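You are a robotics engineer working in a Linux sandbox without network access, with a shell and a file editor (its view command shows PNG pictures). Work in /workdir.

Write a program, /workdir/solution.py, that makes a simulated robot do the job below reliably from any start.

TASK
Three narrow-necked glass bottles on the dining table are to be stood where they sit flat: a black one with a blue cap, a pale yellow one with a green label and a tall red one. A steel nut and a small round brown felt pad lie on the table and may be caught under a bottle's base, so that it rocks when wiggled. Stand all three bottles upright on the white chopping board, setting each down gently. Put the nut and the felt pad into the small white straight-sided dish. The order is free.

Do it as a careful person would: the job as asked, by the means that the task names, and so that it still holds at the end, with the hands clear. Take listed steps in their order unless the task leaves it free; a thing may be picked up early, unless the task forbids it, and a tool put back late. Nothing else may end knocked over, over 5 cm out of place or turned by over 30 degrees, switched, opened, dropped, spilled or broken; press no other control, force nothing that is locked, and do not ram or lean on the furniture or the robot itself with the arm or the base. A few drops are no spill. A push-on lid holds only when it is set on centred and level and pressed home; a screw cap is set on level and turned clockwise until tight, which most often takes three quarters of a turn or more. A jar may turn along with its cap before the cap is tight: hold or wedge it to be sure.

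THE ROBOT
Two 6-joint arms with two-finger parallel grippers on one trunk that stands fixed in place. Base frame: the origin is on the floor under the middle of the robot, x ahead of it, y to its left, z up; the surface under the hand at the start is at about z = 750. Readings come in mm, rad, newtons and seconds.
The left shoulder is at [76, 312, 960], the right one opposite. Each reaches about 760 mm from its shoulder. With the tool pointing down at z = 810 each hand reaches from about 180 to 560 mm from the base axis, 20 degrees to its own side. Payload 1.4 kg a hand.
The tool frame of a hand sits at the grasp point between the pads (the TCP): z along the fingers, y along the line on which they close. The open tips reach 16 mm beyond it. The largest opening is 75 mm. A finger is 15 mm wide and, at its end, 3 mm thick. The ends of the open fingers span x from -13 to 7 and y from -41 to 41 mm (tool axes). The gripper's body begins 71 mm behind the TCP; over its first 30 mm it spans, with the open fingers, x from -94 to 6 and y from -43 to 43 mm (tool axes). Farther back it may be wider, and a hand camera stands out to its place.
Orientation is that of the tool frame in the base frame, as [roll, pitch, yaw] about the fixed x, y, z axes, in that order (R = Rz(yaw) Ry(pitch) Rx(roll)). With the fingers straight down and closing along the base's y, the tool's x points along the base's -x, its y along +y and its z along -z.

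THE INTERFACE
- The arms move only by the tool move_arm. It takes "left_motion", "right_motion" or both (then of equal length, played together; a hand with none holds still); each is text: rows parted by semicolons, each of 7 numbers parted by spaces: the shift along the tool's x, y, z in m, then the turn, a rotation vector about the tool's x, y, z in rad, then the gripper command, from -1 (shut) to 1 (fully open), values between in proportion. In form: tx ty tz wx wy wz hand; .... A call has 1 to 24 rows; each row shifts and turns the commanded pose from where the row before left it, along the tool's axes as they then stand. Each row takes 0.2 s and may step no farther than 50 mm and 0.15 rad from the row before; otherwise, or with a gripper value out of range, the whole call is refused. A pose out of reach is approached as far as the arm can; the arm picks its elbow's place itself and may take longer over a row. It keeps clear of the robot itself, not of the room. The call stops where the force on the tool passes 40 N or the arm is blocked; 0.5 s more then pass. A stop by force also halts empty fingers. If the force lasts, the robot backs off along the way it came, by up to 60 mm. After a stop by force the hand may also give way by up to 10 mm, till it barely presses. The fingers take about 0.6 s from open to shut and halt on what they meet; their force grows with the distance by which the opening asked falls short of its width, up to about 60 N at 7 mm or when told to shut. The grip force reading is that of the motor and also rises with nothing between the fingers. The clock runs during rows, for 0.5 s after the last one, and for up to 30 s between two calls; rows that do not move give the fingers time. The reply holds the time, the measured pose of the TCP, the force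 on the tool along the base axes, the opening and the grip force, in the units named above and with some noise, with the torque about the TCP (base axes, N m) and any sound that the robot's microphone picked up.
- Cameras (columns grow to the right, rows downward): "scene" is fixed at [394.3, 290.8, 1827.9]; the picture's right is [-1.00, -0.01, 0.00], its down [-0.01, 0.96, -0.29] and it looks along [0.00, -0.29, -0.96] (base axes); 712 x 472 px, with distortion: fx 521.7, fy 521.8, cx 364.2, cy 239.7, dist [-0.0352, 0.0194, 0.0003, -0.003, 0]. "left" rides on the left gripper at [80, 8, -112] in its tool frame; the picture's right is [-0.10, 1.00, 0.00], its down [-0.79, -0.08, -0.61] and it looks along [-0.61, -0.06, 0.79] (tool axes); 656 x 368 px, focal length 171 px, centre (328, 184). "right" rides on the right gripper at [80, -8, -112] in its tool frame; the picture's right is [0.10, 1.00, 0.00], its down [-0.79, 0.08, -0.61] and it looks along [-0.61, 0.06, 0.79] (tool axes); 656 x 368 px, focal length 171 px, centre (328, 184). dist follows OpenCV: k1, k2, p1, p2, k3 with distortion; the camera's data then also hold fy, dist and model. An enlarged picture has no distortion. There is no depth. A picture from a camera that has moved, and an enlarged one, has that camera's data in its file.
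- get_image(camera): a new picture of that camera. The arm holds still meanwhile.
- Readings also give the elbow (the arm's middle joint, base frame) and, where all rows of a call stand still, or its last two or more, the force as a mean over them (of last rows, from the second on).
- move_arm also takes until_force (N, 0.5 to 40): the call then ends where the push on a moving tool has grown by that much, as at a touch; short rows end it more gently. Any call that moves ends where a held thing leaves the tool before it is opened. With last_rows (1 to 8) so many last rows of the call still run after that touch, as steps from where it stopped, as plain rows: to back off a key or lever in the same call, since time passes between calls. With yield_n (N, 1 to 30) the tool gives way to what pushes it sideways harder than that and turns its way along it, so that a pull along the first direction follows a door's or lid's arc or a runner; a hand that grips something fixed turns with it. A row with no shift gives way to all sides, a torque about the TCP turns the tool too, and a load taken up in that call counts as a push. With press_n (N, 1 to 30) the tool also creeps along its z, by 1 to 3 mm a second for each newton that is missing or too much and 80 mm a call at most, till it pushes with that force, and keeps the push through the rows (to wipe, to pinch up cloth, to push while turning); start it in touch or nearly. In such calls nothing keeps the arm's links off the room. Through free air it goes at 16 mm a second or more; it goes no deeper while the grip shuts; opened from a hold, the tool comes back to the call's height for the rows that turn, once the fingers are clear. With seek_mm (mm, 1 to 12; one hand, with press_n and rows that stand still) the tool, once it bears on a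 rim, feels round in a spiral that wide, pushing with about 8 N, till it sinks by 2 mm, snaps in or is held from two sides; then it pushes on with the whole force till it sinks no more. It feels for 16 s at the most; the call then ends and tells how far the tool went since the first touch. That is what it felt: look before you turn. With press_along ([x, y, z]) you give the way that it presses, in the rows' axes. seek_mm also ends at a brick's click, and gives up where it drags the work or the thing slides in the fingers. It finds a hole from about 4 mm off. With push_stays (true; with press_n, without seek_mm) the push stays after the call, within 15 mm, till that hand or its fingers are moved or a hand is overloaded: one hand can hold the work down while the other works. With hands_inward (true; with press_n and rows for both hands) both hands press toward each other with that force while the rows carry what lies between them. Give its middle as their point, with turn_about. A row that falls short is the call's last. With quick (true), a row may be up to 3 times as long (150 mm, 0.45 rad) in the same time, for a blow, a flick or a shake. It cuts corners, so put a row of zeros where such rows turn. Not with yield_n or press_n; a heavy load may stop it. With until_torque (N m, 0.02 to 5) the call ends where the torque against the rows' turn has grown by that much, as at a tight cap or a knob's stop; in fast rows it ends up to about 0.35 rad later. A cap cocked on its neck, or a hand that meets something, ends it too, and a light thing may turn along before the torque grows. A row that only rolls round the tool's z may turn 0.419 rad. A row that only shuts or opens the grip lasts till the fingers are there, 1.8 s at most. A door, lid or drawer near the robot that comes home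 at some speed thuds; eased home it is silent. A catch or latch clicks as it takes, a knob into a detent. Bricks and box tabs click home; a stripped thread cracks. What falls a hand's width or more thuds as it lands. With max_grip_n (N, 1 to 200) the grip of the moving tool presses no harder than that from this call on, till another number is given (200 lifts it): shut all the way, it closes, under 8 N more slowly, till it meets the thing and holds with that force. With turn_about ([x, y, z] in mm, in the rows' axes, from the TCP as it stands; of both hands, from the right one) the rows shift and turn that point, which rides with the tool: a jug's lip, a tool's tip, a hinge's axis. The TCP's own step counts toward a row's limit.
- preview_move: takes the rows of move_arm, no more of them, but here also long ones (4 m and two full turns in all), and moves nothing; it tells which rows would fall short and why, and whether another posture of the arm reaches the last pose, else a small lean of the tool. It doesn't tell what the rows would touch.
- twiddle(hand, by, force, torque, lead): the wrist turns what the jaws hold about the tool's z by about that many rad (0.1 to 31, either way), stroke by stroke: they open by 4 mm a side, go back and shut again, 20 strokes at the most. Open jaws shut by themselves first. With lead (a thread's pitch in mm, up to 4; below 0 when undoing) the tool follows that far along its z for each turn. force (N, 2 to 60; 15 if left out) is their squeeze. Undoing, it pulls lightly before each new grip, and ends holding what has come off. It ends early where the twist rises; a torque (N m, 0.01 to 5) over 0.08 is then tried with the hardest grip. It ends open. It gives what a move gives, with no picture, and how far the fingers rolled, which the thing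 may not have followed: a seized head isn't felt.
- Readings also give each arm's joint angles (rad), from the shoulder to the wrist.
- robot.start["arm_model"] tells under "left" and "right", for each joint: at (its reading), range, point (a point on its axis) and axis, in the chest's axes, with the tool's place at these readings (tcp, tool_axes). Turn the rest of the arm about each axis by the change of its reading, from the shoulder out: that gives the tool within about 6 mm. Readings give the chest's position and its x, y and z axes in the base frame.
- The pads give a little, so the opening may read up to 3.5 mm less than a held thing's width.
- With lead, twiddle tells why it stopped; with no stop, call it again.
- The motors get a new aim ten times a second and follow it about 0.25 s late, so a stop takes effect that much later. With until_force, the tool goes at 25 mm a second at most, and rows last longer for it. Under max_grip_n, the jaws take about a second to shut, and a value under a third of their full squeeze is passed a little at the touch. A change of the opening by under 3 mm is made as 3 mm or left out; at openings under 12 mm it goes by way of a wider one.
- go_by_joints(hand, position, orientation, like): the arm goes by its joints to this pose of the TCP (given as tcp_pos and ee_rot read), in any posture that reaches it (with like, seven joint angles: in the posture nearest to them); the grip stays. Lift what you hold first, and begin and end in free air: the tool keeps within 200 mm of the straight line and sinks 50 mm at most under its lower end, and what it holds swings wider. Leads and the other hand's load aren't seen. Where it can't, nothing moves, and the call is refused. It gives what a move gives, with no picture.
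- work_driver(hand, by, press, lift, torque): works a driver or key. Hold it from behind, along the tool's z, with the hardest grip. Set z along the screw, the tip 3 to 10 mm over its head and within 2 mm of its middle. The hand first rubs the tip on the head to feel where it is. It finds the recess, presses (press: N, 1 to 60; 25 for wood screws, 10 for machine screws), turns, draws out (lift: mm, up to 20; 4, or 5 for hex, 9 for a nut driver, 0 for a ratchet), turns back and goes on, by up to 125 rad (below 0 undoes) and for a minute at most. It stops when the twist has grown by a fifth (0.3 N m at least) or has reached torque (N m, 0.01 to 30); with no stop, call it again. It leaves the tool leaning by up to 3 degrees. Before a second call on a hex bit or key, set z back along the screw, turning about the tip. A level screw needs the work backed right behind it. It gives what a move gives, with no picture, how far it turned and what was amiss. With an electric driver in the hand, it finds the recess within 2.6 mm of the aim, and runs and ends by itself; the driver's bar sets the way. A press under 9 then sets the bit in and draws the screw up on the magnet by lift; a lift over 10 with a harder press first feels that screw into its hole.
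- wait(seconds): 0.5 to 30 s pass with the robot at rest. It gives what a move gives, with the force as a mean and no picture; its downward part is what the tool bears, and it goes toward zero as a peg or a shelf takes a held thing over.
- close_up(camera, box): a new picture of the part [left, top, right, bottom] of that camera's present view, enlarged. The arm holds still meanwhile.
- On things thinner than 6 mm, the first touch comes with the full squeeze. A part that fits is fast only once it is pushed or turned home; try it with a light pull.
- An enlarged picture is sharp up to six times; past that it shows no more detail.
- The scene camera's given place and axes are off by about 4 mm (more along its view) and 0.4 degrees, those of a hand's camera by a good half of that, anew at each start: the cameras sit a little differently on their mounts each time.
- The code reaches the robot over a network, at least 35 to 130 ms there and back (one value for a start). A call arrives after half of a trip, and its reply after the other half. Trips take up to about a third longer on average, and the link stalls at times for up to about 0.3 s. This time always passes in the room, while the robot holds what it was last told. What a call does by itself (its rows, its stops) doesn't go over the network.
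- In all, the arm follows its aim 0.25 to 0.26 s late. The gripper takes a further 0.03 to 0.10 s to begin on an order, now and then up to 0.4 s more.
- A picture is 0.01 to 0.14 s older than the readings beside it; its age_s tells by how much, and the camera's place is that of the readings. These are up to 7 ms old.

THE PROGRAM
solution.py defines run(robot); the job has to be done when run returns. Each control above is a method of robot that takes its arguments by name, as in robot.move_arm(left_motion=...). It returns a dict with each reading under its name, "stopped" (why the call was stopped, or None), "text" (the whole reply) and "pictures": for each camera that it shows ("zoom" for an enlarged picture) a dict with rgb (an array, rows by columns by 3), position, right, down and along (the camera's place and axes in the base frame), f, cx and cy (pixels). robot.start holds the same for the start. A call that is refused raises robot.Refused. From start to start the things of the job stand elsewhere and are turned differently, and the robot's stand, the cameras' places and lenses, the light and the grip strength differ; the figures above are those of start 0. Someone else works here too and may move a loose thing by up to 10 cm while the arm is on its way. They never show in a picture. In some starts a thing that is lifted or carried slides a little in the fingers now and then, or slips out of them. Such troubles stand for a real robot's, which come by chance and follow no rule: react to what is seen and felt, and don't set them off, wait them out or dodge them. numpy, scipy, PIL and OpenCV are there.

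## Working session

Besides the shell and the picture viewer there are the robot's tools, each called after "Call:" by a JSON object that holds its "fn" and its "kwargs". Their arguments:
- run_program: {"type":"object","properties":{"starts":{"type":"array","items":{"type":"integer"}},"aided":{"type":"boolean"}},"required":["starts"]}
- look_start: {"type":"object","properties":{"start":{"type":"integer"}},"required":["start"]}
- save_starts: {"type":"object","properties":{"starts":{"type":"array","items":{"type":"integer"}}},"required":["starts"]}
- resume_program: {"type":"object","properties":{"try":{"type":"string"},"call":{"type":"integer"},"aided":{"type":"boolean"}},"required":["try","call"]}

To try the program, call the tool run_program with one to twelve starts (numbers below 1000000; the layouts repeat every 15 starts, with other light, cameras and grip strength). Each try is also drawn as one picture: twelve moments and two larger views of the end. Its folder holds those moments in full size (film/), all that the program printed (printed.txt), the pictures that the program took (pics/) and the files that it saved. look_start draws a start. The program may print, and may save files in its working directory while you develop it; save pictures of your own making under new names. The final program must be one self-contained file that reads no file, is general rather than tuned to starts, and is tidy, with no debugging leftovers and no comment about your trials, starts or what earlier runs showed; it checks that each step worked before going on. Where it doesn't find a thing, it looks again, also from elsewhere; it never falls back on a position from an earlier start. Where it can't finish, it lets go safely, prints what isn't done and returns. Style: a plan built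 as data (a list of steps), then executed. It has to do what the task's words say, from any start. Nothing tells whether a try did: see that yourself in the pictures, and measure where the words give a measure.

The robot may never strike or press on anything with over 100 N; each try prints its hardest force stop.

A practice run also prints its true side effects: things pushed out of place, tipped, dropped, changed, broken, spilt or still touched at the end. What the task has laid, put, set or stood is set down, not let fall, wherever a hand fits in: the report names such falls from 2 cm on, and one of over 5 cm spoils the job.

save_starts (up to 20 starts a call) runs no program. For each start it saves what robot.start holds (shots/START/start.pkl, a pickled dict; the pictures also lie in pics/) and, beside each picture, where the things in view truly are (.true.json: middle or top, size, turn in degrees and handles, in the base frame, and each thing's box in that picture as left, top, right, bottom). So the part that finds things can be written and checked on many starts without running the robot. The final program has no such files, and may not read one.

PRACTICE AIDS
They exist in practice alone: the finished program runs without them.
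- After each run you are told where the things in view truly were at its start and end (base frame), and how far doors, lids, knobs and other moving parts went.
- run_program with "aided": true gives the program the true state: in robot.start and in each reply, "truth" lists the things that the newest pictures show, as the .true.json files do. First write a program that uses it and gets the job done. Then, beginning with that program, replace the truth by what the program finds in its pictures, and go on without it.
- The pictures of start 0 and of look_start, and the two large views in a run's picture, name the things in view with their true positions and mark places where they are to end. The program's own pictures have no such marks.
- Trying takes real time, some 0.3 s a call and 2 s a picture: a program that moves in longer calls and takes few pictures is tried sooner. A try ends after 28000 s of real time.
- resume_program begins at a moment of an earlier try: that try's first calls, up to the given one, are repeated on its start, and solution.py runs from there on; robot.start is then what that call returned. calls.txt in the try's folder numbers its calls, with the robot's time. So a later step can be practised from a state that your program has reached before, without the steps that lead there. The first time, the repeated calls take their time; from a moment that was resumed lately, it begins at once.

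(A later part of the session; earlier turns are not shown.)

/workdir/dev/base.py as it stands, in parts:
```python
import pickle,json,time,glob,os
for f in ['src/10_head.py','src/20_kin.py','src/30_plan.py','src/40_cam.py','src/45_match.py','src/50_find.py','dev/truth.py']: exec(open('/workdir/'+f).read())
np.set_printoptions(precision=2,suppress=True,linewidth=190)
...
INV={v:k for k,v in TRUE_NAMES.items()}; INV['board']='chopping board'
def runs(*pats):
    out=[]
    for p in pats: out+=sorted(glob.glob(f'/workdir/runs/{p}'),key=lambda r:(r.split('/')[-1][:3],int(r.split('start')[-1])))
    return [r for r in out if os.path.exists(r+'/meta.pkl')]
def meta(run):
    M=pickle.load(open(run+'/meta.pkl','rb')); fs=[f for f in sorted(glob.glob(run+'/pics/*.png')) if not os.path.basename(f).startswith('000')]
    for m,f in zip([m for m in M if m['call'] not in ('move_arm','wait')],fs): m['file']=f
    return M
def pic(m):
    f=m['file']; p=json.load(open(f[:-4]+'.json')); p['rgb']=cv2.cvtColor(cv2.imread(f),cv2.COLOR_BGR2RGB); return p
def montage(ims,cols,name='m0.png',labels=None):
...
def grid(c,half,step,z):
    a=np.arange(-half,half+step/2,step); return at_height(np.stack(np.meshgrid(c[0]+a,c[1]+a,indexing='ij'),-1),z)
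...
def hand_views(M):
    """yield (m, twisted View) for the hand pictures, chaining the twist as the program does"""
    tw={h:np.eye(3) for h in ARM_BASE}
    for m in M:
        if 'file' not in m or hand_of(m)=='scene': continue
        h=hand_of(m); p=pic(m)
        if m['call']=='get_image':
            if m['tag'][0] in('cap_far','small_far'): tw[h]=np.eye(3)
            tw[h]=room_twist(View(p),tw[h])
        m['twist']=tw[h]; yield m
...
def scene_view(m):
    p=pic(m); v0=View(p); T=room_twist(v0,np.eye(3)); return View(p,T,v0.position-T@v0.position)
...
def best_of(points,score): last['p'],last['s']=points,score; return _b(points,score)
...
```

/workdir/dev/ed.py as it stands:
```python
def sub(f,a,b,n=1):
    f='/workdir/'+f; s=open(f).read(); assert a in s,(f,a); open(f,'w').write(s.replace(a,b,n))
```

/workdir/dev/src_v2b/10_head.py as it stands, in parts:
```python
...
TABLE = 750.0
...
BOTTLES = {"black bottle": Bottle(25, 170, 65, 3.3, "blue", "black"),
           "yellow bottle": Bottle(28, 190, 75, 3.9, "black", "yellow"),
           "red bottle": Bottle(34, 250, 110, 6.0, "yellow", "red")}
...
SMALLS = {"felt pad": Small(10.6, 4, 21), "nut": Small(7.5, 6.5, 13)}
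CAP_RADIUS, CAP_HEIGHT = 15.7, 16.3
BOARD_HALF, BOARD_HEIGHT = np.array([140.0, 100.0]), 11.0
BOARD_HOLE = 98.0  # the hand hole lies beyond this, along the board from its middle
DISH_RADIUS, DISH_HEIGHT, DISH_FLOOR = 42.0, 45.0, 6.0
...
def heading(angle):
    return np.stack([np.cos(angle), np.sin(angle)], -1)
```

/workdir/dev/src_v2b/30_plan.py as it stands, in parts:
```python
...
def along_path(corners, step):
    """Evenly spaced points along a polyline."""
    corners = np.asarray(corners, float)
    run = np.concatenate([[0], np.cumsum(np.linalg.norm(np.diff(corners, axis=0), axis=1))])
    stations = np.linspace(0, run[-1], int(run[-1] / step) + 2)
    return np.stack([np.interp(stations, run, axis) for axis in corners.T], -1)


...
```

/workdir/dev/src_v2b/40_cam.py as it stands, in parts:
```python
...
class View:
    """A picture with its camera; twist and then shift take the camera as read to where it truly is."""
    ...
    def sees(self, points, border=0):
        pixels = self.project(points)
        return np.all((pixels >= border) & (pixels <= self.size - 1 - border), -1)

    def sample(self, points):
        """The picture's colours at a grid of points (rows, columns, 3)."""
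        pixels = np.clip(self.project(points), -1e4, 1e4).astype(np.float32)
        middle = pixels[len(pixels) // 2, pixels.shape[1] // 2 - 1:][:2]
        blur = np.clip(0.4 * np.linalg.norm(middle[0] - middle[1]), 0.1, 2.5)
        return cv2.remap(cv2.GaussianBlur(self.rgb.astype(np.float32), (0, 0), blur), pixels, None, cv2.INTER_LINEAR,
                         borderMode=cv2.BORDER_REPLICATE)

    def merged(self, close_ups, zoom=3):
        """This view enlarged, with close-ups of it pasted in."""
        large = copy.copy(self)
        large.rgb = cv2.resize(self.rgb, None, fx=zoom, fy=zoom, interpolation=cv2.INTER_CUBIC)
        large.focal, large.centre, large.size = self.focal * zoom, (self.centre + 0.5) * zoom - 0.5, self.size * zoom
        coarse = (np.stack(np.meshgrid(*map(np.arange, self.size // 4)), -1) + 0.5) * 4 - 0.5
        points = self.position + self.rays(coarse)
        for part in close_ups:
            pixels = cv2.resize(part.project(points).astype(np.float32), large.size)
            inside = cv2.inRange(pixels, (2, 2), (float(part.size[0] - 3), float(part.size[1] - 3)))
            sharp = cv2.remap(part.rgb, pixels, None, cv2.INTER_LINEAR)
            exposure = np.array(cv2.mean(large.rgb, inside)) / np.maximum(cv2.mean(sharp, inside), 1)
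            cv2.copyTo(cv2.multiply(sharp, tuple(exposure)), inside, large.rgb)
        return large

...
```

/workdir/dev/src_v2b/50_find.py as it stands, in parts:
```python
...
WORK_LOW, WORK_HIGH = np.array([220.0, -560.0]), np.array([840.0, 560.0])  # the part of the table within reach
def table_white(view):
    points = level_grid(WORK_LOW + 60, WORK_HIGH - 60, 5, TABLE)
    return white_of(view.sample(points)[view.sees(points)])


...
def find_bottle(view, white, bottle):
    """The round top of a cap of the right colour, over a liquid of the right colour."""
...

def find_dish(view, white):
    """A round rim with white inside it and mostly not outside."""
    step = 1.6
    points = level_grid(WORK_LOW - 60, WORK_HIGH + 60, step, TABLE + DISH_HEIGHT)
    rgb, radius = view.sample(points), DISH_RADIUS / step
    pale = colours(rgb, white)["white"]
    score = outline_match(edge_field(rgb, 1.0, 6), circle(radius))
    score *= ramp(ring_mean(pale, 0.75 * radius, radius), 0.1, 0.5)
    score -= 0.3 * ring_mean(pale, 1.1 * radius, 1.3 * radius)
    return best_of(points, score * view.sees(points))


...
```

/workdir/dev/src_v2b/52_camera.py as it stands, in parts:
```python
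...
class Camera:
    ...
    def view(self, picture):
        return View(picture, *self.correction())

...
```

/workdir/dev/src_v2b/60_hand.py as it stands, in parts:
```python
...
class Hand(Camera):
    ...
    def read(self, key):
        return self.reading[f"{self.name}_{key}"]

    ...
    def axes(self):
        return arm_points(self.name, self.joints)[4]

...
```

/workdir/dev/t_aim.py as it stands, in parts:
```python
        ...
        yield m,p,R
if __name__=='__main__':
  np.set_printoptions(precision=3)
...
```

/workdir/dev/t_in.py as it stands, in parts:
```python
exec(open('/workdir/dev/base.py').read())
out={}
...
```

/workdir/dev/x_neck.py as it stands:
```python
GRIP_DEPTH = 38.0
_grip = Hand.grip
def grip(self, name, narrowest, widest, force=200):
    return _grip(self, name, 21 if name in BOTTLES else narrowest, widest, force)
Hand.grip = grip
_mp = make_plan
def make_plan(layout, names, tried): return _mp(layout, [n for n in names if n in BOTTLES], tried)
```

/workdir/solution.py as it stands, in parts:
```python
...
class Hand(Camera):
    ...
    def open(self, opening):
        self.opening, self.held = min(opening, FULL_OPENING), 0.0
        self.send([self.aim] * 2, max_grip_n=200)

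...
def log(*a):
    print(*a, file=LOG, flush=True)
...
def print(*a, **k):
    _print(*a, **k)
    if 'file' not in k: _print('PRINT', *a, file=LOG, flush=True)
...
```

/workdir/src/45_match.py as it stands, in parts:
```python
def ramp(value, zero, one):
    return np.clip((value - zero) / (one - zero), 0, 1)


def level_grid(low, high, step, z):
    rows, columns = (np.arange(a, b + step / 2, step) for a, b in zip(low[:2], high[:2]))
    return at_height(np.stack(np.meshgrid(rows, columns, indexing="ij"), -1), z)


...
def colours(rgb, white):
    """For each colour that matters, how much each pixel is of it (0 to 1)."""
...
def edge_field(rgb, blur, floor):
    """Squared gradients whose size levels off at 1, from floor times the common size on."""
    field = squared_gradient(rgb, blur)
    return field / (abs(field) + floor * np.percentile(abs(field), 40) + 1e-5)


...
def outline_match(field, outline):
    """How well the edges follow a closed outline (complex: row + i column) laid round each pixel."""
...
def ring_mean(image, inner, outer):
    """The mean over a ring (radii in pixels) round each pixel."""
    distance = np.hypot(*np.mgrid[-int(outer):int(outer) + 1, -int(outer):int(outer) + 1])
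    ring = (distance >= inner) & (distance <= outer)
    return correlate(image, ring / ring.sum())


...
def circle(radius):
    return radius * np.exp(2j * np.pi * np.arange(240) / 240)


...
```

```bash
cd /workdir; for s in 340 301 305; do echo "--- $s"; grep -E "==| at  |shut|taken| sl |to open|opened|STOP|PRINT|SOUND" runs/029_start$s/log.txt | sed 's/ e \[[^]]*\]//' | cut -c1-130 | awk '{ if ($2=="at"||$2=="opened") next; print }' | head -34; done
```

```text
--- 340
== yellow bottle left [ 20. -64. -16.] [592. -24.] 11
 23 shut      [ 302.9 -209.4  904.9] w 0.0 0.2 op 30.0 | [ 295 -216  750  941] t1
 26 taken     [ 303.1 -210.7  908.4] w 5.5 5.5 op 30.0 | [ 294 -216  750  942] t2
 29 sl 0 0.82 foot 773 [ 303.3 -210.7  928.2] w 4.8 4.8 op 30.0 | [ 295 -218  772  964] t1
 32 sl 0 0.79 foot 777 [ 419.5 -194.9  932.3] w 4.8 4.8 op 30.0 | [ 410 -204  777  969] t1
 35 sl 0 0.83 foot 772 [ 505.3 -160.4  927. ] w 4.9 4.9 op 30.0 | [ 497 -169  771  963] t2
 39 sl 0 0.83 foot 770 [ 516.6 -144.3  925. ] w 5.2 5.2 op 30.0 | [ 508 -153  768  960] t2
 43 sl 0 0.91 foot 773 [592.7 -27.4 927.5] w 5.1 5.1 op 30.0 | [587 -36 772 964] t1
 46 to open   [588.2 -24.3 913. ] w 0.0 0.4 op 30.0 | [583 -32 761 952] t1
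== black bottle left [ 25. -25. -26.] [552.  56.] 3
 70 shut      [447.5 115.1 884.8] w 0.0 0.2 op 30.0 | [441 108 750 921] t1
 72 taken     [451.4 114.5 895.2] w 4.1 4.1 op 30.0 | [445 107 759 930] t1
 75 sl 0 0.81 foot 772 [447.7 115.3 906.6] w 3.6 3.6 op 30.0 | [442 108 771 943] t1
 79 sl 0 0.88 foot 773 [550.4  57.3 908. ] w 3.6 3.6 op 30.0 | [544  50 773 945] t1
 82 to open   [551.6  56.4 894.1] w 0.0 -0.1 op 30.0 | [545  47 761 932] t1
== red bottle left [ 20.  -2. -19.] [632. 104.] 5
105 shut      [721.1 276.6 964.4] w 0.0 0.4 op 30.4 | [ 717  269  750 1001] t1
106 taken     [721.  276.6 967.6] w 6.1 6.1 op 30.4 | [ 715  270  750 1001] t1
111 sl 0 0.80 foot 767 [720.3 277.6 981.2] w 7.5 7.6 op 30.4 | [ 716  271  765 1017] t1
114 sl 0 0.85 foot 771 [686.4 206.4 985.6] w 8.0 8.1 op 30.4 | [ 682  202  771 1023] t1
117 sl 0 0.87 foot 775 [667.4 171.7 989. ] w 7.9 7.9 op 30.4 | [ 664  166  774 1026] t1
121 sl 0 0.90 foot 773 [633.7 100.4 987.5] w 8.1 8.1 op 29.6 | [ 626   96  776 1027] t1
124 to open   [628.7 104.4 968.1] w 0.0 1.2 op 29.6 | [ 620   99  761 1012] t0
PRINT Not done: the felt pad is not in the dish.
PRINT Not done: the nut is not in the dish.
--- 301
== yellow bottle left [ 20. -67. -29.] [582.2   9.3] 11
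 25 shut      [ 331.3 -331.   903.1] w 0.0 0.1 op 29.4 | [ 330 -327  750  940] t0
 27 taken     [ 332.  -331.2  906.5] w 4.9 4.9 op 29.4 | [ 329 -327  750  941] t1
 33 sl 0 0.74 foot 772 [ 331.4 -330.7  925.2] w 5.1 5.1 op 29.4 | [ 328 -328  770  961] t0
 36 sl 0 0.81 foot 774 [ 400.1 -238.3  926.9] w 5.1 5.1 op 29.4 | [ 397 -237  775  965] t0
 39 sl 0 0.77 foot 775 [ 469.  -145.5  928.1] w 4.9 4.9 op 29.4 | [ 466 -145  776  967] t0
 42 sl 0 0.83 foot 775 [ 501.9 -101.   927.8] w 5.1 5.1 op 29.4 | [ 501 -100  777  968] t0
 45 sl 0 0.82 foot 776 [537.2 -53.  928.7] w 5.1 5.1 op 29.4 | [536 -53 777 968] t0
 50 sl 0 0.85 foot 779 [582.8   9.7 931.9] w 5.3 5.3 op 29.4 | [582  10 781 972] t0
 54 to open   [580.4  10.  909.5] w 0.0 -0.0 op 29.4 | [580  11 761 951] t0
== black bottle left [ 30. -14. -24.] [546.   87.5] 6
 79 shut      [413.9 215.8 882.2] w 0.0 -0.0 op 29.1 | [414 217 750 920] t0
 81 taken     [416.8 215.3 891.8] w 4.2 4.2 op 29.1 | [417 216 758 929] t1
 84 sl 0 0.79 foot 775 [415.3 215.3 906.7] w 3.5 3.5 op 29.1 | [416 216 774 945] t1
 87 sl 0 0.83 foot 770 [437.8 190.1 902.1] w 3.7 3.7 op 29.1 | [438 192 769 940] t1
 90 sl 0 0.79 foot 772 [492.6 140.1 904.7] w 3.4 3.4 op 29.1 | [494 142 772 942] t0
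 94 sl 0 0.84 foot 772 [542.8  89.  903.9] w 4.0 4.0 op 29.1 | [545  92 771 942] t1
 97 to open   [544.1  88.3 892.3] w 0.0 -0.4 op 29.1 | [547  91 761 931] t0
== red bottle left [ 30.  -9. -20.] [641.9  92.6] 5
121 shut      [553.2 225.5 961.5] w 0.0 -0.2 op 29.3 | [ 553  230  750 1000] t0
122 taken     [553.  226.  964.6] w 6.1 6.1 op 29.3 | [ 552  231  750 1000] t0
127 sl 0 0.93 foot 772 [553.6 225.2 983.6] w 7.3 7.3 op 29.3 | [ 554  230  770 1021] t0
131 sl 0 0.93 foot 775 [577.5 198.1 986.1] w 6.8 6.8 op 29.3 | [ 580  205  773 1024] t1
134 sl 0 0.91 foot 775 [628.7 139.7 986.4] w 6.5 6.5 op 29.3 | [ 632  147  773 1024] t1
138 sl 0 0.91 foot 772 [641.7  93.9 983.6] w 7.1 7.1 op 29.3 | [ 643  100  771 1021] t0
142 to open   [642.5  92.  970.9] w 0.0 -0.6 op 29.3 | [ 646   99  761 1012] t1
PRINT Not done: the felt pad is not in the dish.
PRINT Not done: the nut is not in the dish.
--- 305
== yellow bottle right [ 20. -12.  19.] [ 624. -104.] 8
 21 shut      [ 481.3 -387.4  902. ] w 0.0 -0.1 op 28.6 | [ 487 -389  750  941] t1
 23 taken     [ 481.4 -387.2  905.4] w 5.0 5.0 op 28.6 | [ 486 -389  751  942] t1
 26 sl 0 0.87 foot 772 [ 481.  -387.4  923.7] w 4.3 4.3 op 28.6 | [ 487 -389  771  962] t1
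 29 sl 0 0.86 foot 773 [ 532.7 -282.4  924.8] w 4.9 4.9 op 28.3 | [ 539 -282  772  963] t1
 32 sl 0 0.85 foot 774 [ 542.5 -264.5  925.9] w 4.9 5.0 op 28.3 | [ 549 -264  774  965] t1
 35 sl 0 0.81 foot 776 [ 588.  -175.7  928.3] w 4.6 4.6 op 28.3 | [ 595 -171  775  966] t1
 39 sl 0 0.83 foot 772 [ 621.4 -105.   924.1] w 4.7 4.7 op 28.3 | [ 628 -102  771  962] t1
 42 to open   [ 621.4 -104.9  912.1] w 0.0 -0.0 op 28.3 | [ 628 -100  761  952] t1
== black bottle right [25. 54. 28.] [544. -40.] 7
 65 shut      [338.6  69.5 884.9] w 0.0 -0.1 op 29.8 | [342  70 750 920] t0
 67 taken     [339.3  70.2 889.3] w 4.3 4.3 op 29.8 | [342  70 752 923] t1
 70 sl 0 0.64 foot 774 [338.8  69.5 909.3] w 3.8 3.8 op 29.8 | [342  71 774 944] t0
 77 sl 25 0.61 foot 763 [448.1  20.6 922.7] w 0.0 -1.6 op 30.0 | [447  13 750 920] t0
 79 sl 25 0.62 foot 764 [448.4  20.7 923.4] w 0.0 -1.6 op 30.0 | [447  13 750 920] t0
 85 to open   [445.8  17.5 923.1] w 0.0 -0.8 op 30.0 | [445  12 750 921] t1
PRINT black bottle: the bottle has slid in the fingers
 86 to open   [440.9  13.6 907.3] w 0.0 -0.9 op 60.0 | [447  12 750 920] t0
== black bottle left [ 20. -37. -36.] [544. -56.] 3
106 shut      [442.2  19.2 882.5] w 0.0 -0.3 op 29.8 | [449  14 750 921] t1
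108 taken     [442.3  19.4 887.3] w 4.5 4.5 op 29.8 | [448  14 752 924] t2
111 sl 0 0.80 foot 774 [442.6  17.6 906.7] w 3.9 3.9 op 29.8 | [450  13 773 944] t1
115 sl 0 0.82 foot 776 [542.4 -53.7 908.9] w 3.9 3.9 op 29.8 | [550 -58 775 947] t1
118 to open   [543.2 -55.7 892.7] w 0.0 -0.1 op 29.8 | [552 -60 761 932] t1
== red bottle left [ 20. -10. -27.] [624.   8.] 5
142 shut      [705.6 185.5 964.3] w 0.0 0.2 op 30.0 | [ 712  181  750 1001] t1
143 taken     [706.  184.8 968.7] w 5.9 5.9 op 30.0 | [ 712  181  750 1001] t0
149 sl 0 0.87 foot 768 [705.1 186.2 982.2] w 8.1 8.1 op 30.0 | [ 711  181  764 1016] t1
153 sl 0 0.93 foot 775 [673.5 115.2 989.2] w 7.9 7.9 op 30.0 | [ 681  109  772 1023] t1
156 sl 0 0.93 foot 775 [656.5  78.1 989.1] w 8.1 8.1 op 29.8 | [ 662   72  773 1024] t1
160 sl 0 0.97 foot 777 [623.1   7.7 990.9] w 7.8 7.8 op 29.8 | [ 630    2  774 1026] t2
166 to open   [621.6   9.8 971.9] w 0.0 0.2 op 29.8 | [ 628    4  761 1012] t1
PRINT Not done: the felt pad is not in the dish.
PRINT Not done: the nut is not in the dish.
```

```bash
cd /workdir; sed -i 's/^GRIP_DEPTH = 38.0/GRIP_DEPTH = 46.0/' dev/x_neck.py solution.py; cat > dev/nk.py <<'EOF'
import sys,glob,re
for f in sorted(glob.glob(f'/workdir/runs/{sys.argv[1]}_start*/log.txt')):
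    print(f.split('/')[-2]); row=''
    for l in open(f):
        n=[float(x) for x in re.findall(r'-?\d+\.?\d*',l)]
        if l.startswith('=='):
            if row: print(row)
            row=f"  {l.split()[1][:3]} {l.split()[3][0]} p{n[0]:.0f}" if 'bottle' in l else ''
        elif not row: continue
        elif ' shut ' in l: row+=f" d{n[-2]-n[3]:.0f} op{n[9]} |"; op=n[9]
        elif ' sl ' in l: row+=f" {n[1]:.0f}/{n[3]-n[-3]:+.0f}"+(f"(op{n[12]})" if abs(n[12]-op)>.25 else '')+(f"t{n[-1]:.0f}" if n[-1]>2 else '')+(f"w{n[11]}" if n[11]<2.5 else ''); op=n[12]
        elif 'to open' in l: row+=f" | z{n[-3]:.0f} t{n[-1]:.0f} b{n[8]}"
        elif 'PRINT' in l and 'Not done' not in l or 'STOP' in l or 'SOUND' in l: row+=' !'+l.strip()[:70]
    if row: print(row)
EOF
python3 dev/nk.py 029
```

```text
029_start301
  yel l p20 d37 op29.4 | 0/+2 0/-1 0/-1 0/-2 0/-1 0/-2 | z761 t0 b-0.0
  bla l p30 d38 op29.1 | 0/+1 0/+1 0/+0 0/+1 | z761 t0 b-0.4
  red l p30 d38 op29.3 | 0/+2 0/+2 0/+2 0/+1 | z761 t1 b-0.6
029_start305
  yel r p20 d39 op28.6 | 0/+1 0/+1(op28.3) 0/+0 0/+1 0/+1 | z761 t1 b-0.0
  bla r p25 d35 op29.8 | 0/+0 25/+13w-1.6 25/+14w-1.6 | z750 t1 b-0.8 !PRINT black bottle: the bottle has slid in the fingers | z750 t0 b-0.9
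  bla l p20 d38 op29.8 | 0/+1 0/+1 | z761 t1 b-0.1
  red l p20 d37 op30.0 | 0/+4 0/+3 0/+2 0/+3 | z761 t1 b0.2
029_start340
  yel l p20 d36 op30.0 | 0/+1 0/+0 0/+1 0/+2 0/+1 | z761 t1 b0.4
  bla l p25 d36 op30.0 | 0/+1 0/+0 | z761 t1 b-0.1
  red l p20 d37 op30.4 | 0/+2 0/+0 0/+1 0/-3(op29.6) | z761 t0 b1.2
```

Call:
{"fn": "run_program", "kwargs": {"starts": [305,320,324,331,341,202,208,217], "aided": true}}

```text
start 305: the program ran to its end; ended at 189 s after 167 calls; force stops 0; side effects: none; picture: runs/030_start305/film.png
truly, at the start (base frame, mm): soy sauce bottle middle [342.0, 70.0, 835.0], turned -180.0 degrees; chopping board middle [590.0, -80.0, 755.0], turned -90.0 degrees; steel nut middle [323.0, 169.0, 753.0], turned 43.0 degrees; ramekin middle [297.0, -146.0, 773.0], turned 167.0 degrees; salad dressing bottle middle [487.0, -390.0, 845.0], turned 154.0 degrees; felt pad middle [343.0, -302.0, 752.0], turned -94.0 degrees; rosehip syrup bottle middle [712.0, 180.0, 875.0], turned -117.0 degrees
truly, at the end (base frame, mm): soy sauce bottle middle [548.0, -47.0, 846.0], turned 154.0 degrees; chopping board middle [590.0, -80.0, 755.0], turned -90.0 degrees; steel nut middle [323.0, 169.0, 753.0], turned 43.0 degrees; ramekin middle [297.0, -146.0, 773.0], turned 167.0 degrees; salad dressing bottle middle [628.0, -106.0, 856.0], turned -176.0 degrees; felt pad middle [343.0, -302.0, 752.0], turned -94.0 degrees; rosehip syrup bottle middle [624.0, -3.0, 886.0], turned -165.0 degrees
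red bottle: the left hand lost its grip
Not done: the felt pad is not in the dish.
Not done: the nut is not in the dish.

start 320: the program ran to its end; ended at 156 s after 141 calls; force stops 0; side effects: none; picture: runs/030_start320/film.png
truly, at the start (base frame, mm): soy sauce bottle middle [342.0, 70.0, 835.0], turned -180.0 degrees; chopping board middle [590.0, -80.0, 755.0], turned -90.0 degrees; steel nut middle [323.0, 169.0, 753.0], turned 43.0 degrees; ramekin middle [297.0, -146.0, 773.0], turned 167.0 degrees; salad dressing bottle middle [487.0, -390.0, 845.0], turned 154.0 degrees; felt pad middle [343.0, -302.0, 752.0], turned -94.0 degrees; rosehip syrup bottle middle [712.0, 180.0, 875.0], turned -117.0 degrees
truly, at the end (base frame, mm): soy sauce bottle middle [548.0, -42.0, 846.0], turned 156.0 degrees; chopping board middle [590.0, -80.0, 755.0], turned -90.0 degrees; steel nut middle [323.0, 169.0, 753.0], turned 43.0 degrees; ramekin middle [297.0, -146.0, 773.0], turned 167.0 degrees; salad dressing bottle middle [629.0, -106.0, 856.0], turned -175.0 degrees; felt pad middle [343.0, -302.0, 752.0], turned -94.0 degrees; rosehip syrup bottle middle [626.0, 7.0, 886.0], turned -134.0 degrees
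Not done: the felt pad is not in the dish.
Not done: the nut is not in the dish.

start 324: the program ran to its end; ended at 218 s after 185 calls; force stops 0; side effects: none; picture: runs/030_start324/film.png
truly, at the start (base frame, mm): soy sauce bottle middle [311.0, 90.0, 835.0], turned 6.0 degrees; chopping board middle [576.0, 24.0, 755.0], turned 87.0 degrees; steel nut middle [377.0, 68.0, 753.0], turned 142.0 degrees; ramekin middle [387.0, -82.0, 773.0], turned 131.0 degrees; salad dressing bottle middle [427.0, -306.0, 845.0], turned -125.0 degrees; felt pad middle [306.0, -96.0, 752.0], turned 58.0 degrees; rosehip syrup bottle middle [455.0, 275.0, 875.0], turned 24.0 degrees
truly, at the end (base frame, mm): soy sauce bottle middle [600.0, -17.0, 846.0], turned 33.0 degrees; chopping board middle [576.0, 24.0, 755.0], turned 87.0 degrees; steel nut middle [377.0, 68.0, 753.0], turned 142.0 degrees; ramekin middle [387.0, -82.0, 773.0], turned 131.0 degrees; salad dressing bottle middle [515.0, -50.0, 856.0], turned -104.0 degrees; felt pad middle [306.0, -96.0, 752.0], turned 58.0 degrees; rosehip syrup bottle middle [521.0, 61.0, 886.0], turned 0.0 degrees
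black bottle: stopped in row 3 (right hand): the arm was blocked (hand on something outside); the commanded pose is now the measured one
Not done: the felt pad is not in the dish.
Not done: the nut is not in the dish.

start 331: the program ran to its end; ended at 247 s after 207 calls; force stops 0; side effects: none; picture: runs/030_start331/film.png
truly, at the start (base frame, mm): soy sauce bottle middle [414.0, 216.0, 835.0], turned 47.0 degrees; chopping board middle [633.0, 58.0, 755.0], turned 3.0 degrees; steel nut middle [328.0, 60.0, 753.0], turned 49.0 degrees; ramekin middle [312.0, -130.0, 773.0], turned -10.0 degrees; salad dressing bottle middle [330.0, -327.0, 845.0], turned -176.0 degrees; felt pad middle [488.0, -301.0, 752.0], turned -66.0 degrees; rosehip syrup bottle middle [553.0, 230.0, 875.0], turned 31.0 degrees; used cereal bowl middle [600.0, 400.0, 780.0], turned -90.0 degrees
truly, at the end (base frame, mm): soy sauce bottle middle [549.0, 98.0, 846.0], turned 37.0 degrees; chopping board middle [633.0, 58.0, 755.0], turned 3.0 degrees; steel nut middle [328.0, 60.0, 753.0], turned 49.0 degrees; ramekin middle [312.0, -130.0, 773.0], turned -10.0 degrees; salad dressing bottle middle [580.0, 21.0, 856.0], turned -167.0 degrees; felt pad middle [488.0, -301.0, 752.0], turned -66.0 degrees; rosehip syrup bottle middle [638.0, 98.0, 886.0], turned 19.0 degrees
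black bottle: the right hand lost its grip
yellow bottle: the left hand lost its grip
Not done: the felt pad is not in the dish.
Not done: the nut is not in the dish.

start 341: the program ran to its end; ended at 213 s after 189 calls; force stops 0; side effects: none; picture: runs/030_start341/film.png
truly, at the start (base frame, mm): soy sauce bottle middle [467.0, 206.0, 835.0], turned 153.0 degrees; chopping board middle [629.0, -37.0, 755.0], turned -98.0 degrees; steel nut middle [457.0, -62.0, 753.0], turned -90.0 degrees; ramekin middle [383.0, -42.0, 773.0], turned 69.0 degrees; salad dressing bottle middle [326.0, -307.0, 845.0], turned -74.0 degrees; felt pad middle [530.0, -255.0, 752.0], turned 119.0 degrees; rosehip syrup bottle middle [663.0, 194.0, 875.0], turned 70.0 degrees; used cereal bowl middle [600.0, 350.0, 780.0], turned -90.0 degrees
truly, at the end (base frame, mm): soy sauce bottle middle [599.0, 47.0, 846.0], turned 113.0 degrees; chopping board middle [629.0, -37.0, 755.0], turned -98.0 degrees; steel nut middle [457.0, -62.0, 753.0], turned -90.0 degrees; ramekin middle [383.0, -42.0, 773.0], turned 69.0 degrees; salad dressing bottle middle [579.0, -60.0, 856.0], turned -42.0 degrees; felt pad middle [530.0, -255.0, 752.0], turned 119.0 degrees; rosehip syrup bottle middle [671.0, -10.0, 886.0], turned 69.0 degrees
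black bottle: the bottle has slid in the fingers
Not done: the felt pad is not in the dish.
Not done: the nut is not in the dish.

start 202: the program ran to its end; ended at 169 s after 151 calls; force stops 0; side effects: none; picture: runs/030_start202/film.png
truly, at the start (base frame, mm): soy sauce bottle middle [288.0, 222.0, 835.0], turned 125.0 degrees; chopping board middle [586.0, -7.0, 755.0], turned -85.0 degrees; steel nut middle [415.0, 263.0, 753.0], turned 127.0 degrees; ramekin middle [390.0, 53.0, 773.0], turned -115.0 degrees; salad dressing bottle middle [513.0, -271.0, 845.0], turned 51.0 degrees; felt pad middle [394.0, -36.0, 752.0], turned 79.0 degrees; rosehip syrup bottle middle [524.0, 311.0, 875.0], turned -72.0 degrees; used cereal bowl middle [600.0, 450.0, 780.0], turned -90.0 degrees
truly, at the end (base frame, mm): soy sauce bottle middle [538.0, 79.0, 846.0], turned 67.0 degrees; chopping board middle [586.0, -7.0, 755.0], turned -85.0 degrees; steel nut middle [415.0, 263.0, 753.0], turned 127.0 degrees; ramekin middle [390.0, 53.0, 773.0], turned -115.0 degrees; salad dressing bottle middle [552.0, -43.0, 856.0], turned 75.0 degrees; felt pad middle [394.0, -36.0, 752.0], turned 79.0 degrees; rosehip syrup bottle middle [621.0, 34.0, 886.0], turned -99.0 degrees
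Not done: the felt pad is not in the dish.
Not done: the nut is not in the dish.

start 208: the program ran to its end; ended at 209 s after 184 calls; force stops 0; side effects: none; picture: runs/030_start208/film.png
truly, at the start (base frame, mm): soy sauce bottle middle [354.0, 91.0, 835.0], turned 149.0 degrees; chopping board middle [619.0, 1.0, 755.0], turned 85.0 degrees; steel nut middle [323.0, 16.0, 753.0], turned 35.0 degrees; ramekin middle [339.0, -58.0, 773.0], turned 15.0 degrees; salad dressing bottle middle [347.0, -168.0, 845.0], turned 133.0 degrees; felt pad middle [495.0, -237.0, 752.0], turned 9.0 degrees; rosehip syrup bottle middle [610.0, 239.0, 875.0], turned 39.0 degrees; used cereal bowl middle [600.0, 400.0, 780.0], turned -90.0 degrees
truly, at the end (base frame, mm): soy sauce bottle middle [662.0, -36.0, 846.0], turned 120.0 degrees; chopping board middle [619.0, 1.0, 755.0], turned 85.0 degrees; steel nut middle [323.0, 16.0, 753.0], turned 35.0 degrees; ramekin middle [339.0, -58.0, 773.0], turned 15.0 degrees; salad dressing bottle middle [568.0, -82.0, 856.0], turned 155.0 degrees; felt pad middle [495.0, -237.0, 752.0], turned 9.0 degrees; rosehip syrup bottle middle [585.0, 33.0, 886.0], turned -12.0 degrees
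red bottle: the left hand lost its grip
Not done: the felt pad is not in the dish.
Not done: the nut is not in the dish.

start 217: the program ran to its end; ended at 168 s after 140 calls; force stops 0; side effects: none; picture: runs/030_start217/film.png
truly, at the start (base frame, mm): soy sauce bottle middle [288.0, 222.0, 835.0], turned 125.0 degrees; chopping board middle [586.0, -7.0, 755.0], turned -85.0 degrees; steel nut middle [415.0, 263.0, 753.0], turned 127.0 degrees; ramekin middle [390.0, 53.0, 773.0], turned -115.0 degrees; salad dressing bottle middle [513.0, -271.0, 845.0], turned 51.0 degrees; felt pad middle [394.0, -36.0, 752.0], turned 79.0 degrees; rosehip syrup bottle middle [524.0, 311.0, 875.0], turned -72.0 degrees
truly, at the end (base frame, mm): soy sauce bottle middle [535.0, 71.0, 846.0], turned 68.0 degrees; chopping board middle [586.0, -7.0, 755.0], turned -85.0 degrees; steel nut middle [415.0, 263.0, 753.0], turned 127.0 degrees; ramekin middle [390.0, 53.0, 773.0], turned -115.0 degrees; salad dressing bottle middle [550.0, -44.0, 856.0], turned 75.0 degrees; felt pad middle [394.0, -36.0, 752.0], turned 79.0 degrees; rosehip syrup bottle middle [620.0, 31.0, 886.0], turned -99.0 degrees
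Not done: the felt pad is not in the dish.
Not done: the nut is not in the dish.
```

```bash
cd /workdir; python3 dev/nk.py 030 | cut -c1-200; for s in 305 324 331 208; do grep -B2 -A3 "PRINT.* bottle:" runs/030_start$s/log.txt | grep -v "scores\|to open" | sed 's/ e \[[^]]*\]//' | cut -c1-135; echo; done
```

```text
030_start202
  yel r p20 d46 op28.6 | 0/+2 0/+1 0/+0 0/+1 | z761 t1 b-0.1
  red l p20 d46 op29.1 | 3/-2 0/+1 0/+1 0/+1 0/+1 | z761 t0 b-0.1
  bla r p30 d45 op28.3 | 0/+1 0/-1 0/-1 0/-1 0/-2 | z761 t0 b-0.2
030_start208
  bla r p25 d47 op28.4 | 0/+2 0/+0 0/-1 0/+0 0/-1 | z761 t1 b-0.2
  yel l p20 d45 op29.4 | 0/+1 0/+0 0/-2 | z761 t0 b0.2
  red l p20 d44 op29.4 | !PRINT red bottle: the left hand lost its grip | z750 t0 b0.4
  red l p20 d44 op29.7 | 3/-1 3/-3 0/+0 0/+0 | z761 t0 b-0.0
030_start217
  yel r p20 d44 op29.2 | 0/+1 0/+0 0/+0 0/+0 | z761 t0 b-0.2
  red l p20 d46 op27.7 | 3/-1 0/+1 0/+1 0/+1 0/+1 | z761 t0 b-0.4
  bla r p30 d44 op28.9 | 0/-1(op28.5) 0/-3 0/-2 0/-4 0/-3 | z761 t0 b0.1
030_start305
  yel r p25 d46 op27.4 | 0/+0 0/+0 0/+0 0/+1 0/+2 | z761 t1 b-0.2
  bla r p30 d43 op29.3 | 0/+1 0/-1 0/-1 | z761 t0 b0.2
  red l p20 d44 op29.3 | !STOP 109 stopped in row 2 (left hand): the held thing left the tool; t !PRINT red bottle: the left hand lost its grip | z750 t0 b0.1
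  red l p20 d45 op29.3 | 0/+3 0/+2 0/+1 0/+0 | z761 t1 b0.1
030_start320
  yel r p25 d43 op29.1 | 0/+1 0/+1 0/+1 0/+1 0/+2 | z761 t1 b0.2
  bla r p25 d46 op29.1 | 0/+1 0/-1 0/-2 | z761 t0 b0.2
  red l p20 d45 op29.4 | 0/+3 0/+2 0/+2 0/+1 | z761 t0 b0.5
030_start324
  bla r p20 d47 op27.9 | !STOP 27 stopped in row 3 (right hand): the arm was blocked (hand on so !PRINT black bottle: stopped in row 3 (right hand): the arm was blocked | z750 t1 b-0.6
  bla l p35 d48 op28.2 | 0/+1 0/+3 0/+6 0/+6 | z761 t1 b-0.6
  yel l p20 d44 op29.1 | 0/+2 0/-1 0/-1 0/-2 0/-3 | z761 t1 b0.4
  red l p20 d48 op25.7 | 4/-3 10/-3t3 10/-2t3 12/-5 | z760 t3 b0.8
030_start331
  bla r p20 d46 op28.8 | !STOP 28 stopped in row 3 (right hand): the held thing left the tool; t !PRINT black bottle: the right hand lost its grip | z750 t0 b0.3
  yel l p20 d47 op25.8 | 0/+2 !STOP 63 stopped in row 6 (left hand): the held thing left the tool; th !PRINT yellow bottle: the left hand lost its grip | z750 t0 b0.1
  red r p10 d44 op26.0 | 0/+4 0/+2 0/+0 | z761 t1 b0.3
  yel r p30 d44 op28.8 | 0/+1 0/+0 0/+1 0/+2 | z761 t0 b-0.4
  bla l p35 d46 op28.6 | 0/+1 0/-1 0/+1 0/+1 | z761 t2 b-0.5
030_start341
  yel l p20 d45 op26.6 | 0/+2 0/-1 0/-2 0/-2 0/-3 | z761 t0 b0.1
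  red l p20 d46 op26.0 | 3/-3 3/-5 0/-1 3/-2 | z761 t1 b0.6
  bla l p25 d44 op29.4 | 22/+7t3w-0.6 23/+6t3w-0.6 | z749 t4 b0.3 !PRINT black bottle: the bottle has slid in the fingers | z750 t0 b-0.2
  bla l p20 d46 op27.8 | 0/+0 0/+1 0/+0 0/+2 | z761 t0 b-0.2
105 taken     [708.  185.2 960.3] w 5.7 5.7 op 29.3 | [ 712  180  750 1000] t0
   STOP 109 stopped in row 2 (left hand): the held thing left the tool; the commanded pose is now the measured one
PRINT red bottle: the left hand lost its grip
110 TROUBLE   [ 720.4  182.3 1085.4] w 0.0 0.1 op 0.0 | [ 711  180  750 1000] t0
111 opened    [ 720.4  182.2 1085.5] w 0.0 0.1 op 74.9 | [ 711  180  750 1000] t0

 25 shut      [294.5  87.2 873. ] w 0.0 -0.1 op 27.9 | [311  90 750 920] t0
   STOP 27 stopped in row 3 (right hand): the arm was blocked (hand on something outside); the commanded pose is now the measured one
PRINT black bottle: stopped in row 3 (right hand): the arm was blocked (hand on something outside); the commanded pose is now the measu
 28 TROUBLE   [296.9  89.7 881.8] w 0.0 0.0 op 29.1 | [311  89 750 920] t0
 31 opened    [296.7  91.7 874.7] w 0.0 -0.7 op 74.7 | [312  90 750 920] t0

 27 taken     [414.5 216.2 878.7] w 4.7 4.7 op 28.8 | [415 215 750 921] t1
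   STOP 28 stopped in row 3 (right hand): the held thing left the tool; the commanded pose is now the measured one
PRINT black bottle: the right hand lost its grip
 29 TROUBLE   [422.6 229.8 948.8] w 0.0 0.3 op 0.0 | [415 218 750 920] t0
 30 opened    [423.1 230.5 950.4] w 0.0 -0.1 op 74.8 | [415 218 750 920] t0
--
 62 sl 0 0.73 foot 771 [ 328.  -325.8  914.5] w 5.2 5.3 op 26.0 | [ 330 -327  769  959] t0
   STOP 63 stopped in row 6 (left hand): the held thing left the tool; the commanded pose is now the measured one
PRINT yellow bottle: the left hand lost its grip
 64 TROUBLE   [ 386.8 -271.1  989. ] w 0.0 0.1 op 0.0 | [ 371 -300  750  940] t0
 65 opened    [ 387.2 -270.9  989. ] w 0.0 0.1 op 75.0 | [ 371 -300  750  940] t0

119 shut      [610.1 239.4 955.6] w 0.0 0.0 op 29.4 | [ 610  240  750 1000] t0
122 taken     [611.  239.8 958.8] w 6.4 6.4 op 29.4 | [ 610  239  750 1001] t0
PRINT red bottle: the left hand lost its grip
126 TROUBLE   [ 627.6  236.7 1062.9] w 0.0 0.4 op 0.0 | [ 607  237  750 1000] t0
127 opened    [ 628.1  237.5 1063.5] w 0.0 0.5 op 74.9 | [ 607  237  750 1000] t0
```

```bash
cd /workdir
python3 - <<'EOF'
exec(open('/workdir/dev/ed.py').read())
sub('src/50_find.py','''def find_dish(view, white):''','''def find_fallen(view, white, bottle):
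    """The outline of a bottle on its side, with a cap of the right colour: the cap's middle and its heading."""
    step = 2.0
    points = level_grid(WORK_LOW, WORK_HIGH + 60, step, TABLE + bottle.radius)
    rgb = view.sample(points)
    edges = edge_field(rgb, 0.8, 3)
    capped = ramp(ring_mean(colours(rgb, white)[bottle.cap_colour], 0, 9 / step), 0.2, 0.8) * view.sees(points)
    side = np.array([(0, CAP_RADIUS), (20, CAP_RADIUS), (20, NECK_RADIUS), (NECK_END, NECK_RADIUS),
                     (NECK_END + 1.5 * bottle.radius, bottle.radius), (bottle.height, bottle.radius)])
    outline = (CAP_HEIGHT / 2 - along_path([*side, *side[::-1] * (1, -1), side[0]], 1) @ [1, 1j]) / step
    found = [(best_of(points, outline_match(edges, outline * np.exp(1j * yaw)) * capped), yaw)
             for yaw in np.radians(np.arange(0, 360, 3))]
    return max(found, key=lambda candidate: candidate[0].score)


def find_dish(view, white):''')
sub('src/10_head.py','CAP_RADIUS, CAP_HEIGHT = 15.7, 16.3\n','CAP_RADIUS, CAP_HEIGHT = 15.7, 16.3\nNECK_RADIUS, NECK_END = 12.5, 66.0  # a neck ends this far under the top of its cap\n')
EOF
cat > dev/t_fall.py <<'EOF'
exec(open('/workdir/dev/base.py').read())
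def pano(M,m):
    k=[x['n'] for x in M].index(m['n']); v=scene_view(m); tiles=[]
    for x in M[k+1:]:
        if x['call']!='close_up': break
        t=View(pic(x)); t.axes=t.axes@(View(pic(m)).axes.T@v.axes); tiles.append(t)
    return v.merged(tiles)
if __name__=='__main__':
  ims=[];labs=[]
  for run in runs('028*')[:-1]+runs('027*'):
    M=meta(run); m=[m for m in M if m['call']=='get_image' and m['kw']['camera']=='scene'][-1]
    big=pano(M,m); w=table_white(big); row=run[-3:]
    for name,b in BOTTLES.items():
        t=m['truth'].get(INV[name]); t0=time.time(); (p,s),yaw=find_fallen(big,w,b); up=find_bottle(big,w,b).score
        row+=f' | {name[:3]} up {up:.2f} lie {s:.2f}'
        if t and t['tilt']>45:
            mid=p[:2]-(b.height-CAP_HEIGHT)/2*heading(yaw); row+=f' *t{t["tilt"]} {mid-t["centre"][:2]}'
            g=grid(t['centre'],150,1.0,TABLE+b.radius); im=np.ascontiguousarray(big.sample(g))
            q=lambda x:tuple(int(v) for v in ((x[:2]-g[0,0,:2]))[::-1]); cv2.line(im,q(p),q(p[:2]-(b.height-8)*heading(yaw)),(0,255,0),1); cv2.circle(im,q(p),4,(0,255,255)); ims.append(im); labs.append(run[-3:])
    print(row, f'{time.time()-t0:.1f}s')
  montage(ims,5,labels=labs)
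EOF
python3 dev/t_fall.py
```

```text
200 | bla up 0.94 lie 0.58 | yel up 0.65 lie 0.41 | red up 0.36 lie 0.36 *t90 [  64.   -417.15] 4.2s
201 | bla up 0.56 lie 0.67 *t95 [-2.45 -2.42] | yel up 0.92 lie 0.54 | red up 0.96 lie 0.42 3.8s
202 | bla up 0.96 lie 0.56 | yel up 0.90 lie 0.60 | red up 0.39 lie 0.81 *t90 [2.21 2.79] 3.3s
203 | bla up 0.96 lie 0.44 | yel up 0.19 lie 0.65 *t90 [-6.15  2.  ] | red up 0.98 lie 0.52 3.9s
204 | bla up 0.97 lie 0.42 | yel up 0.27 lie 0.81 *t90 [ 2.   -8.15] | red up 0.95 lie 0.39 4.4s
205 | bla up 0.95 lie 0.33 | yel up 0.85 lie 0.40 | red up 0.23 lie 0.73 *t90 [-12.88 -10.09] 3.9s
206 | bla up 0.93 lie 0.35 | yel up 0.87 lie 0.44 | red up 0.36 lie 0.74 *t90 [ 5.89 17.87] 4.0s
207 | bla up 0.19 lie 0.62 *t95 [176.75  37.09] | yel up 0.90 lie 0.46 | red up 0.38 lie 0.40 *t79 [-288.12 -600.69] 3.5s
208 | bla up 0.57 lie 0.70 *t95 [0.74 3.98] | yel up 0.92 lie 0.55 | red up 0.97 lie 0.35 4.0s
209 | bla up 0.96 lie 0.40 | yel up 0.22 lie 0.59 *t90 [-6.63 -5.92] | red up 0.85 lie 0.45 4.1s
210 | bla up 0.59 lie 0.68 *t95 [0.43 1.97] | yel up 0.91 lie 0.53 | red up 0.91 lie 0.36 3.6s
340 | bla up 0.29 lie 0.51 *t95 [1.75 1.54] | yel up 0.94 lie 0.34 | red up 0.97 lie 0.58 3.1s
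```

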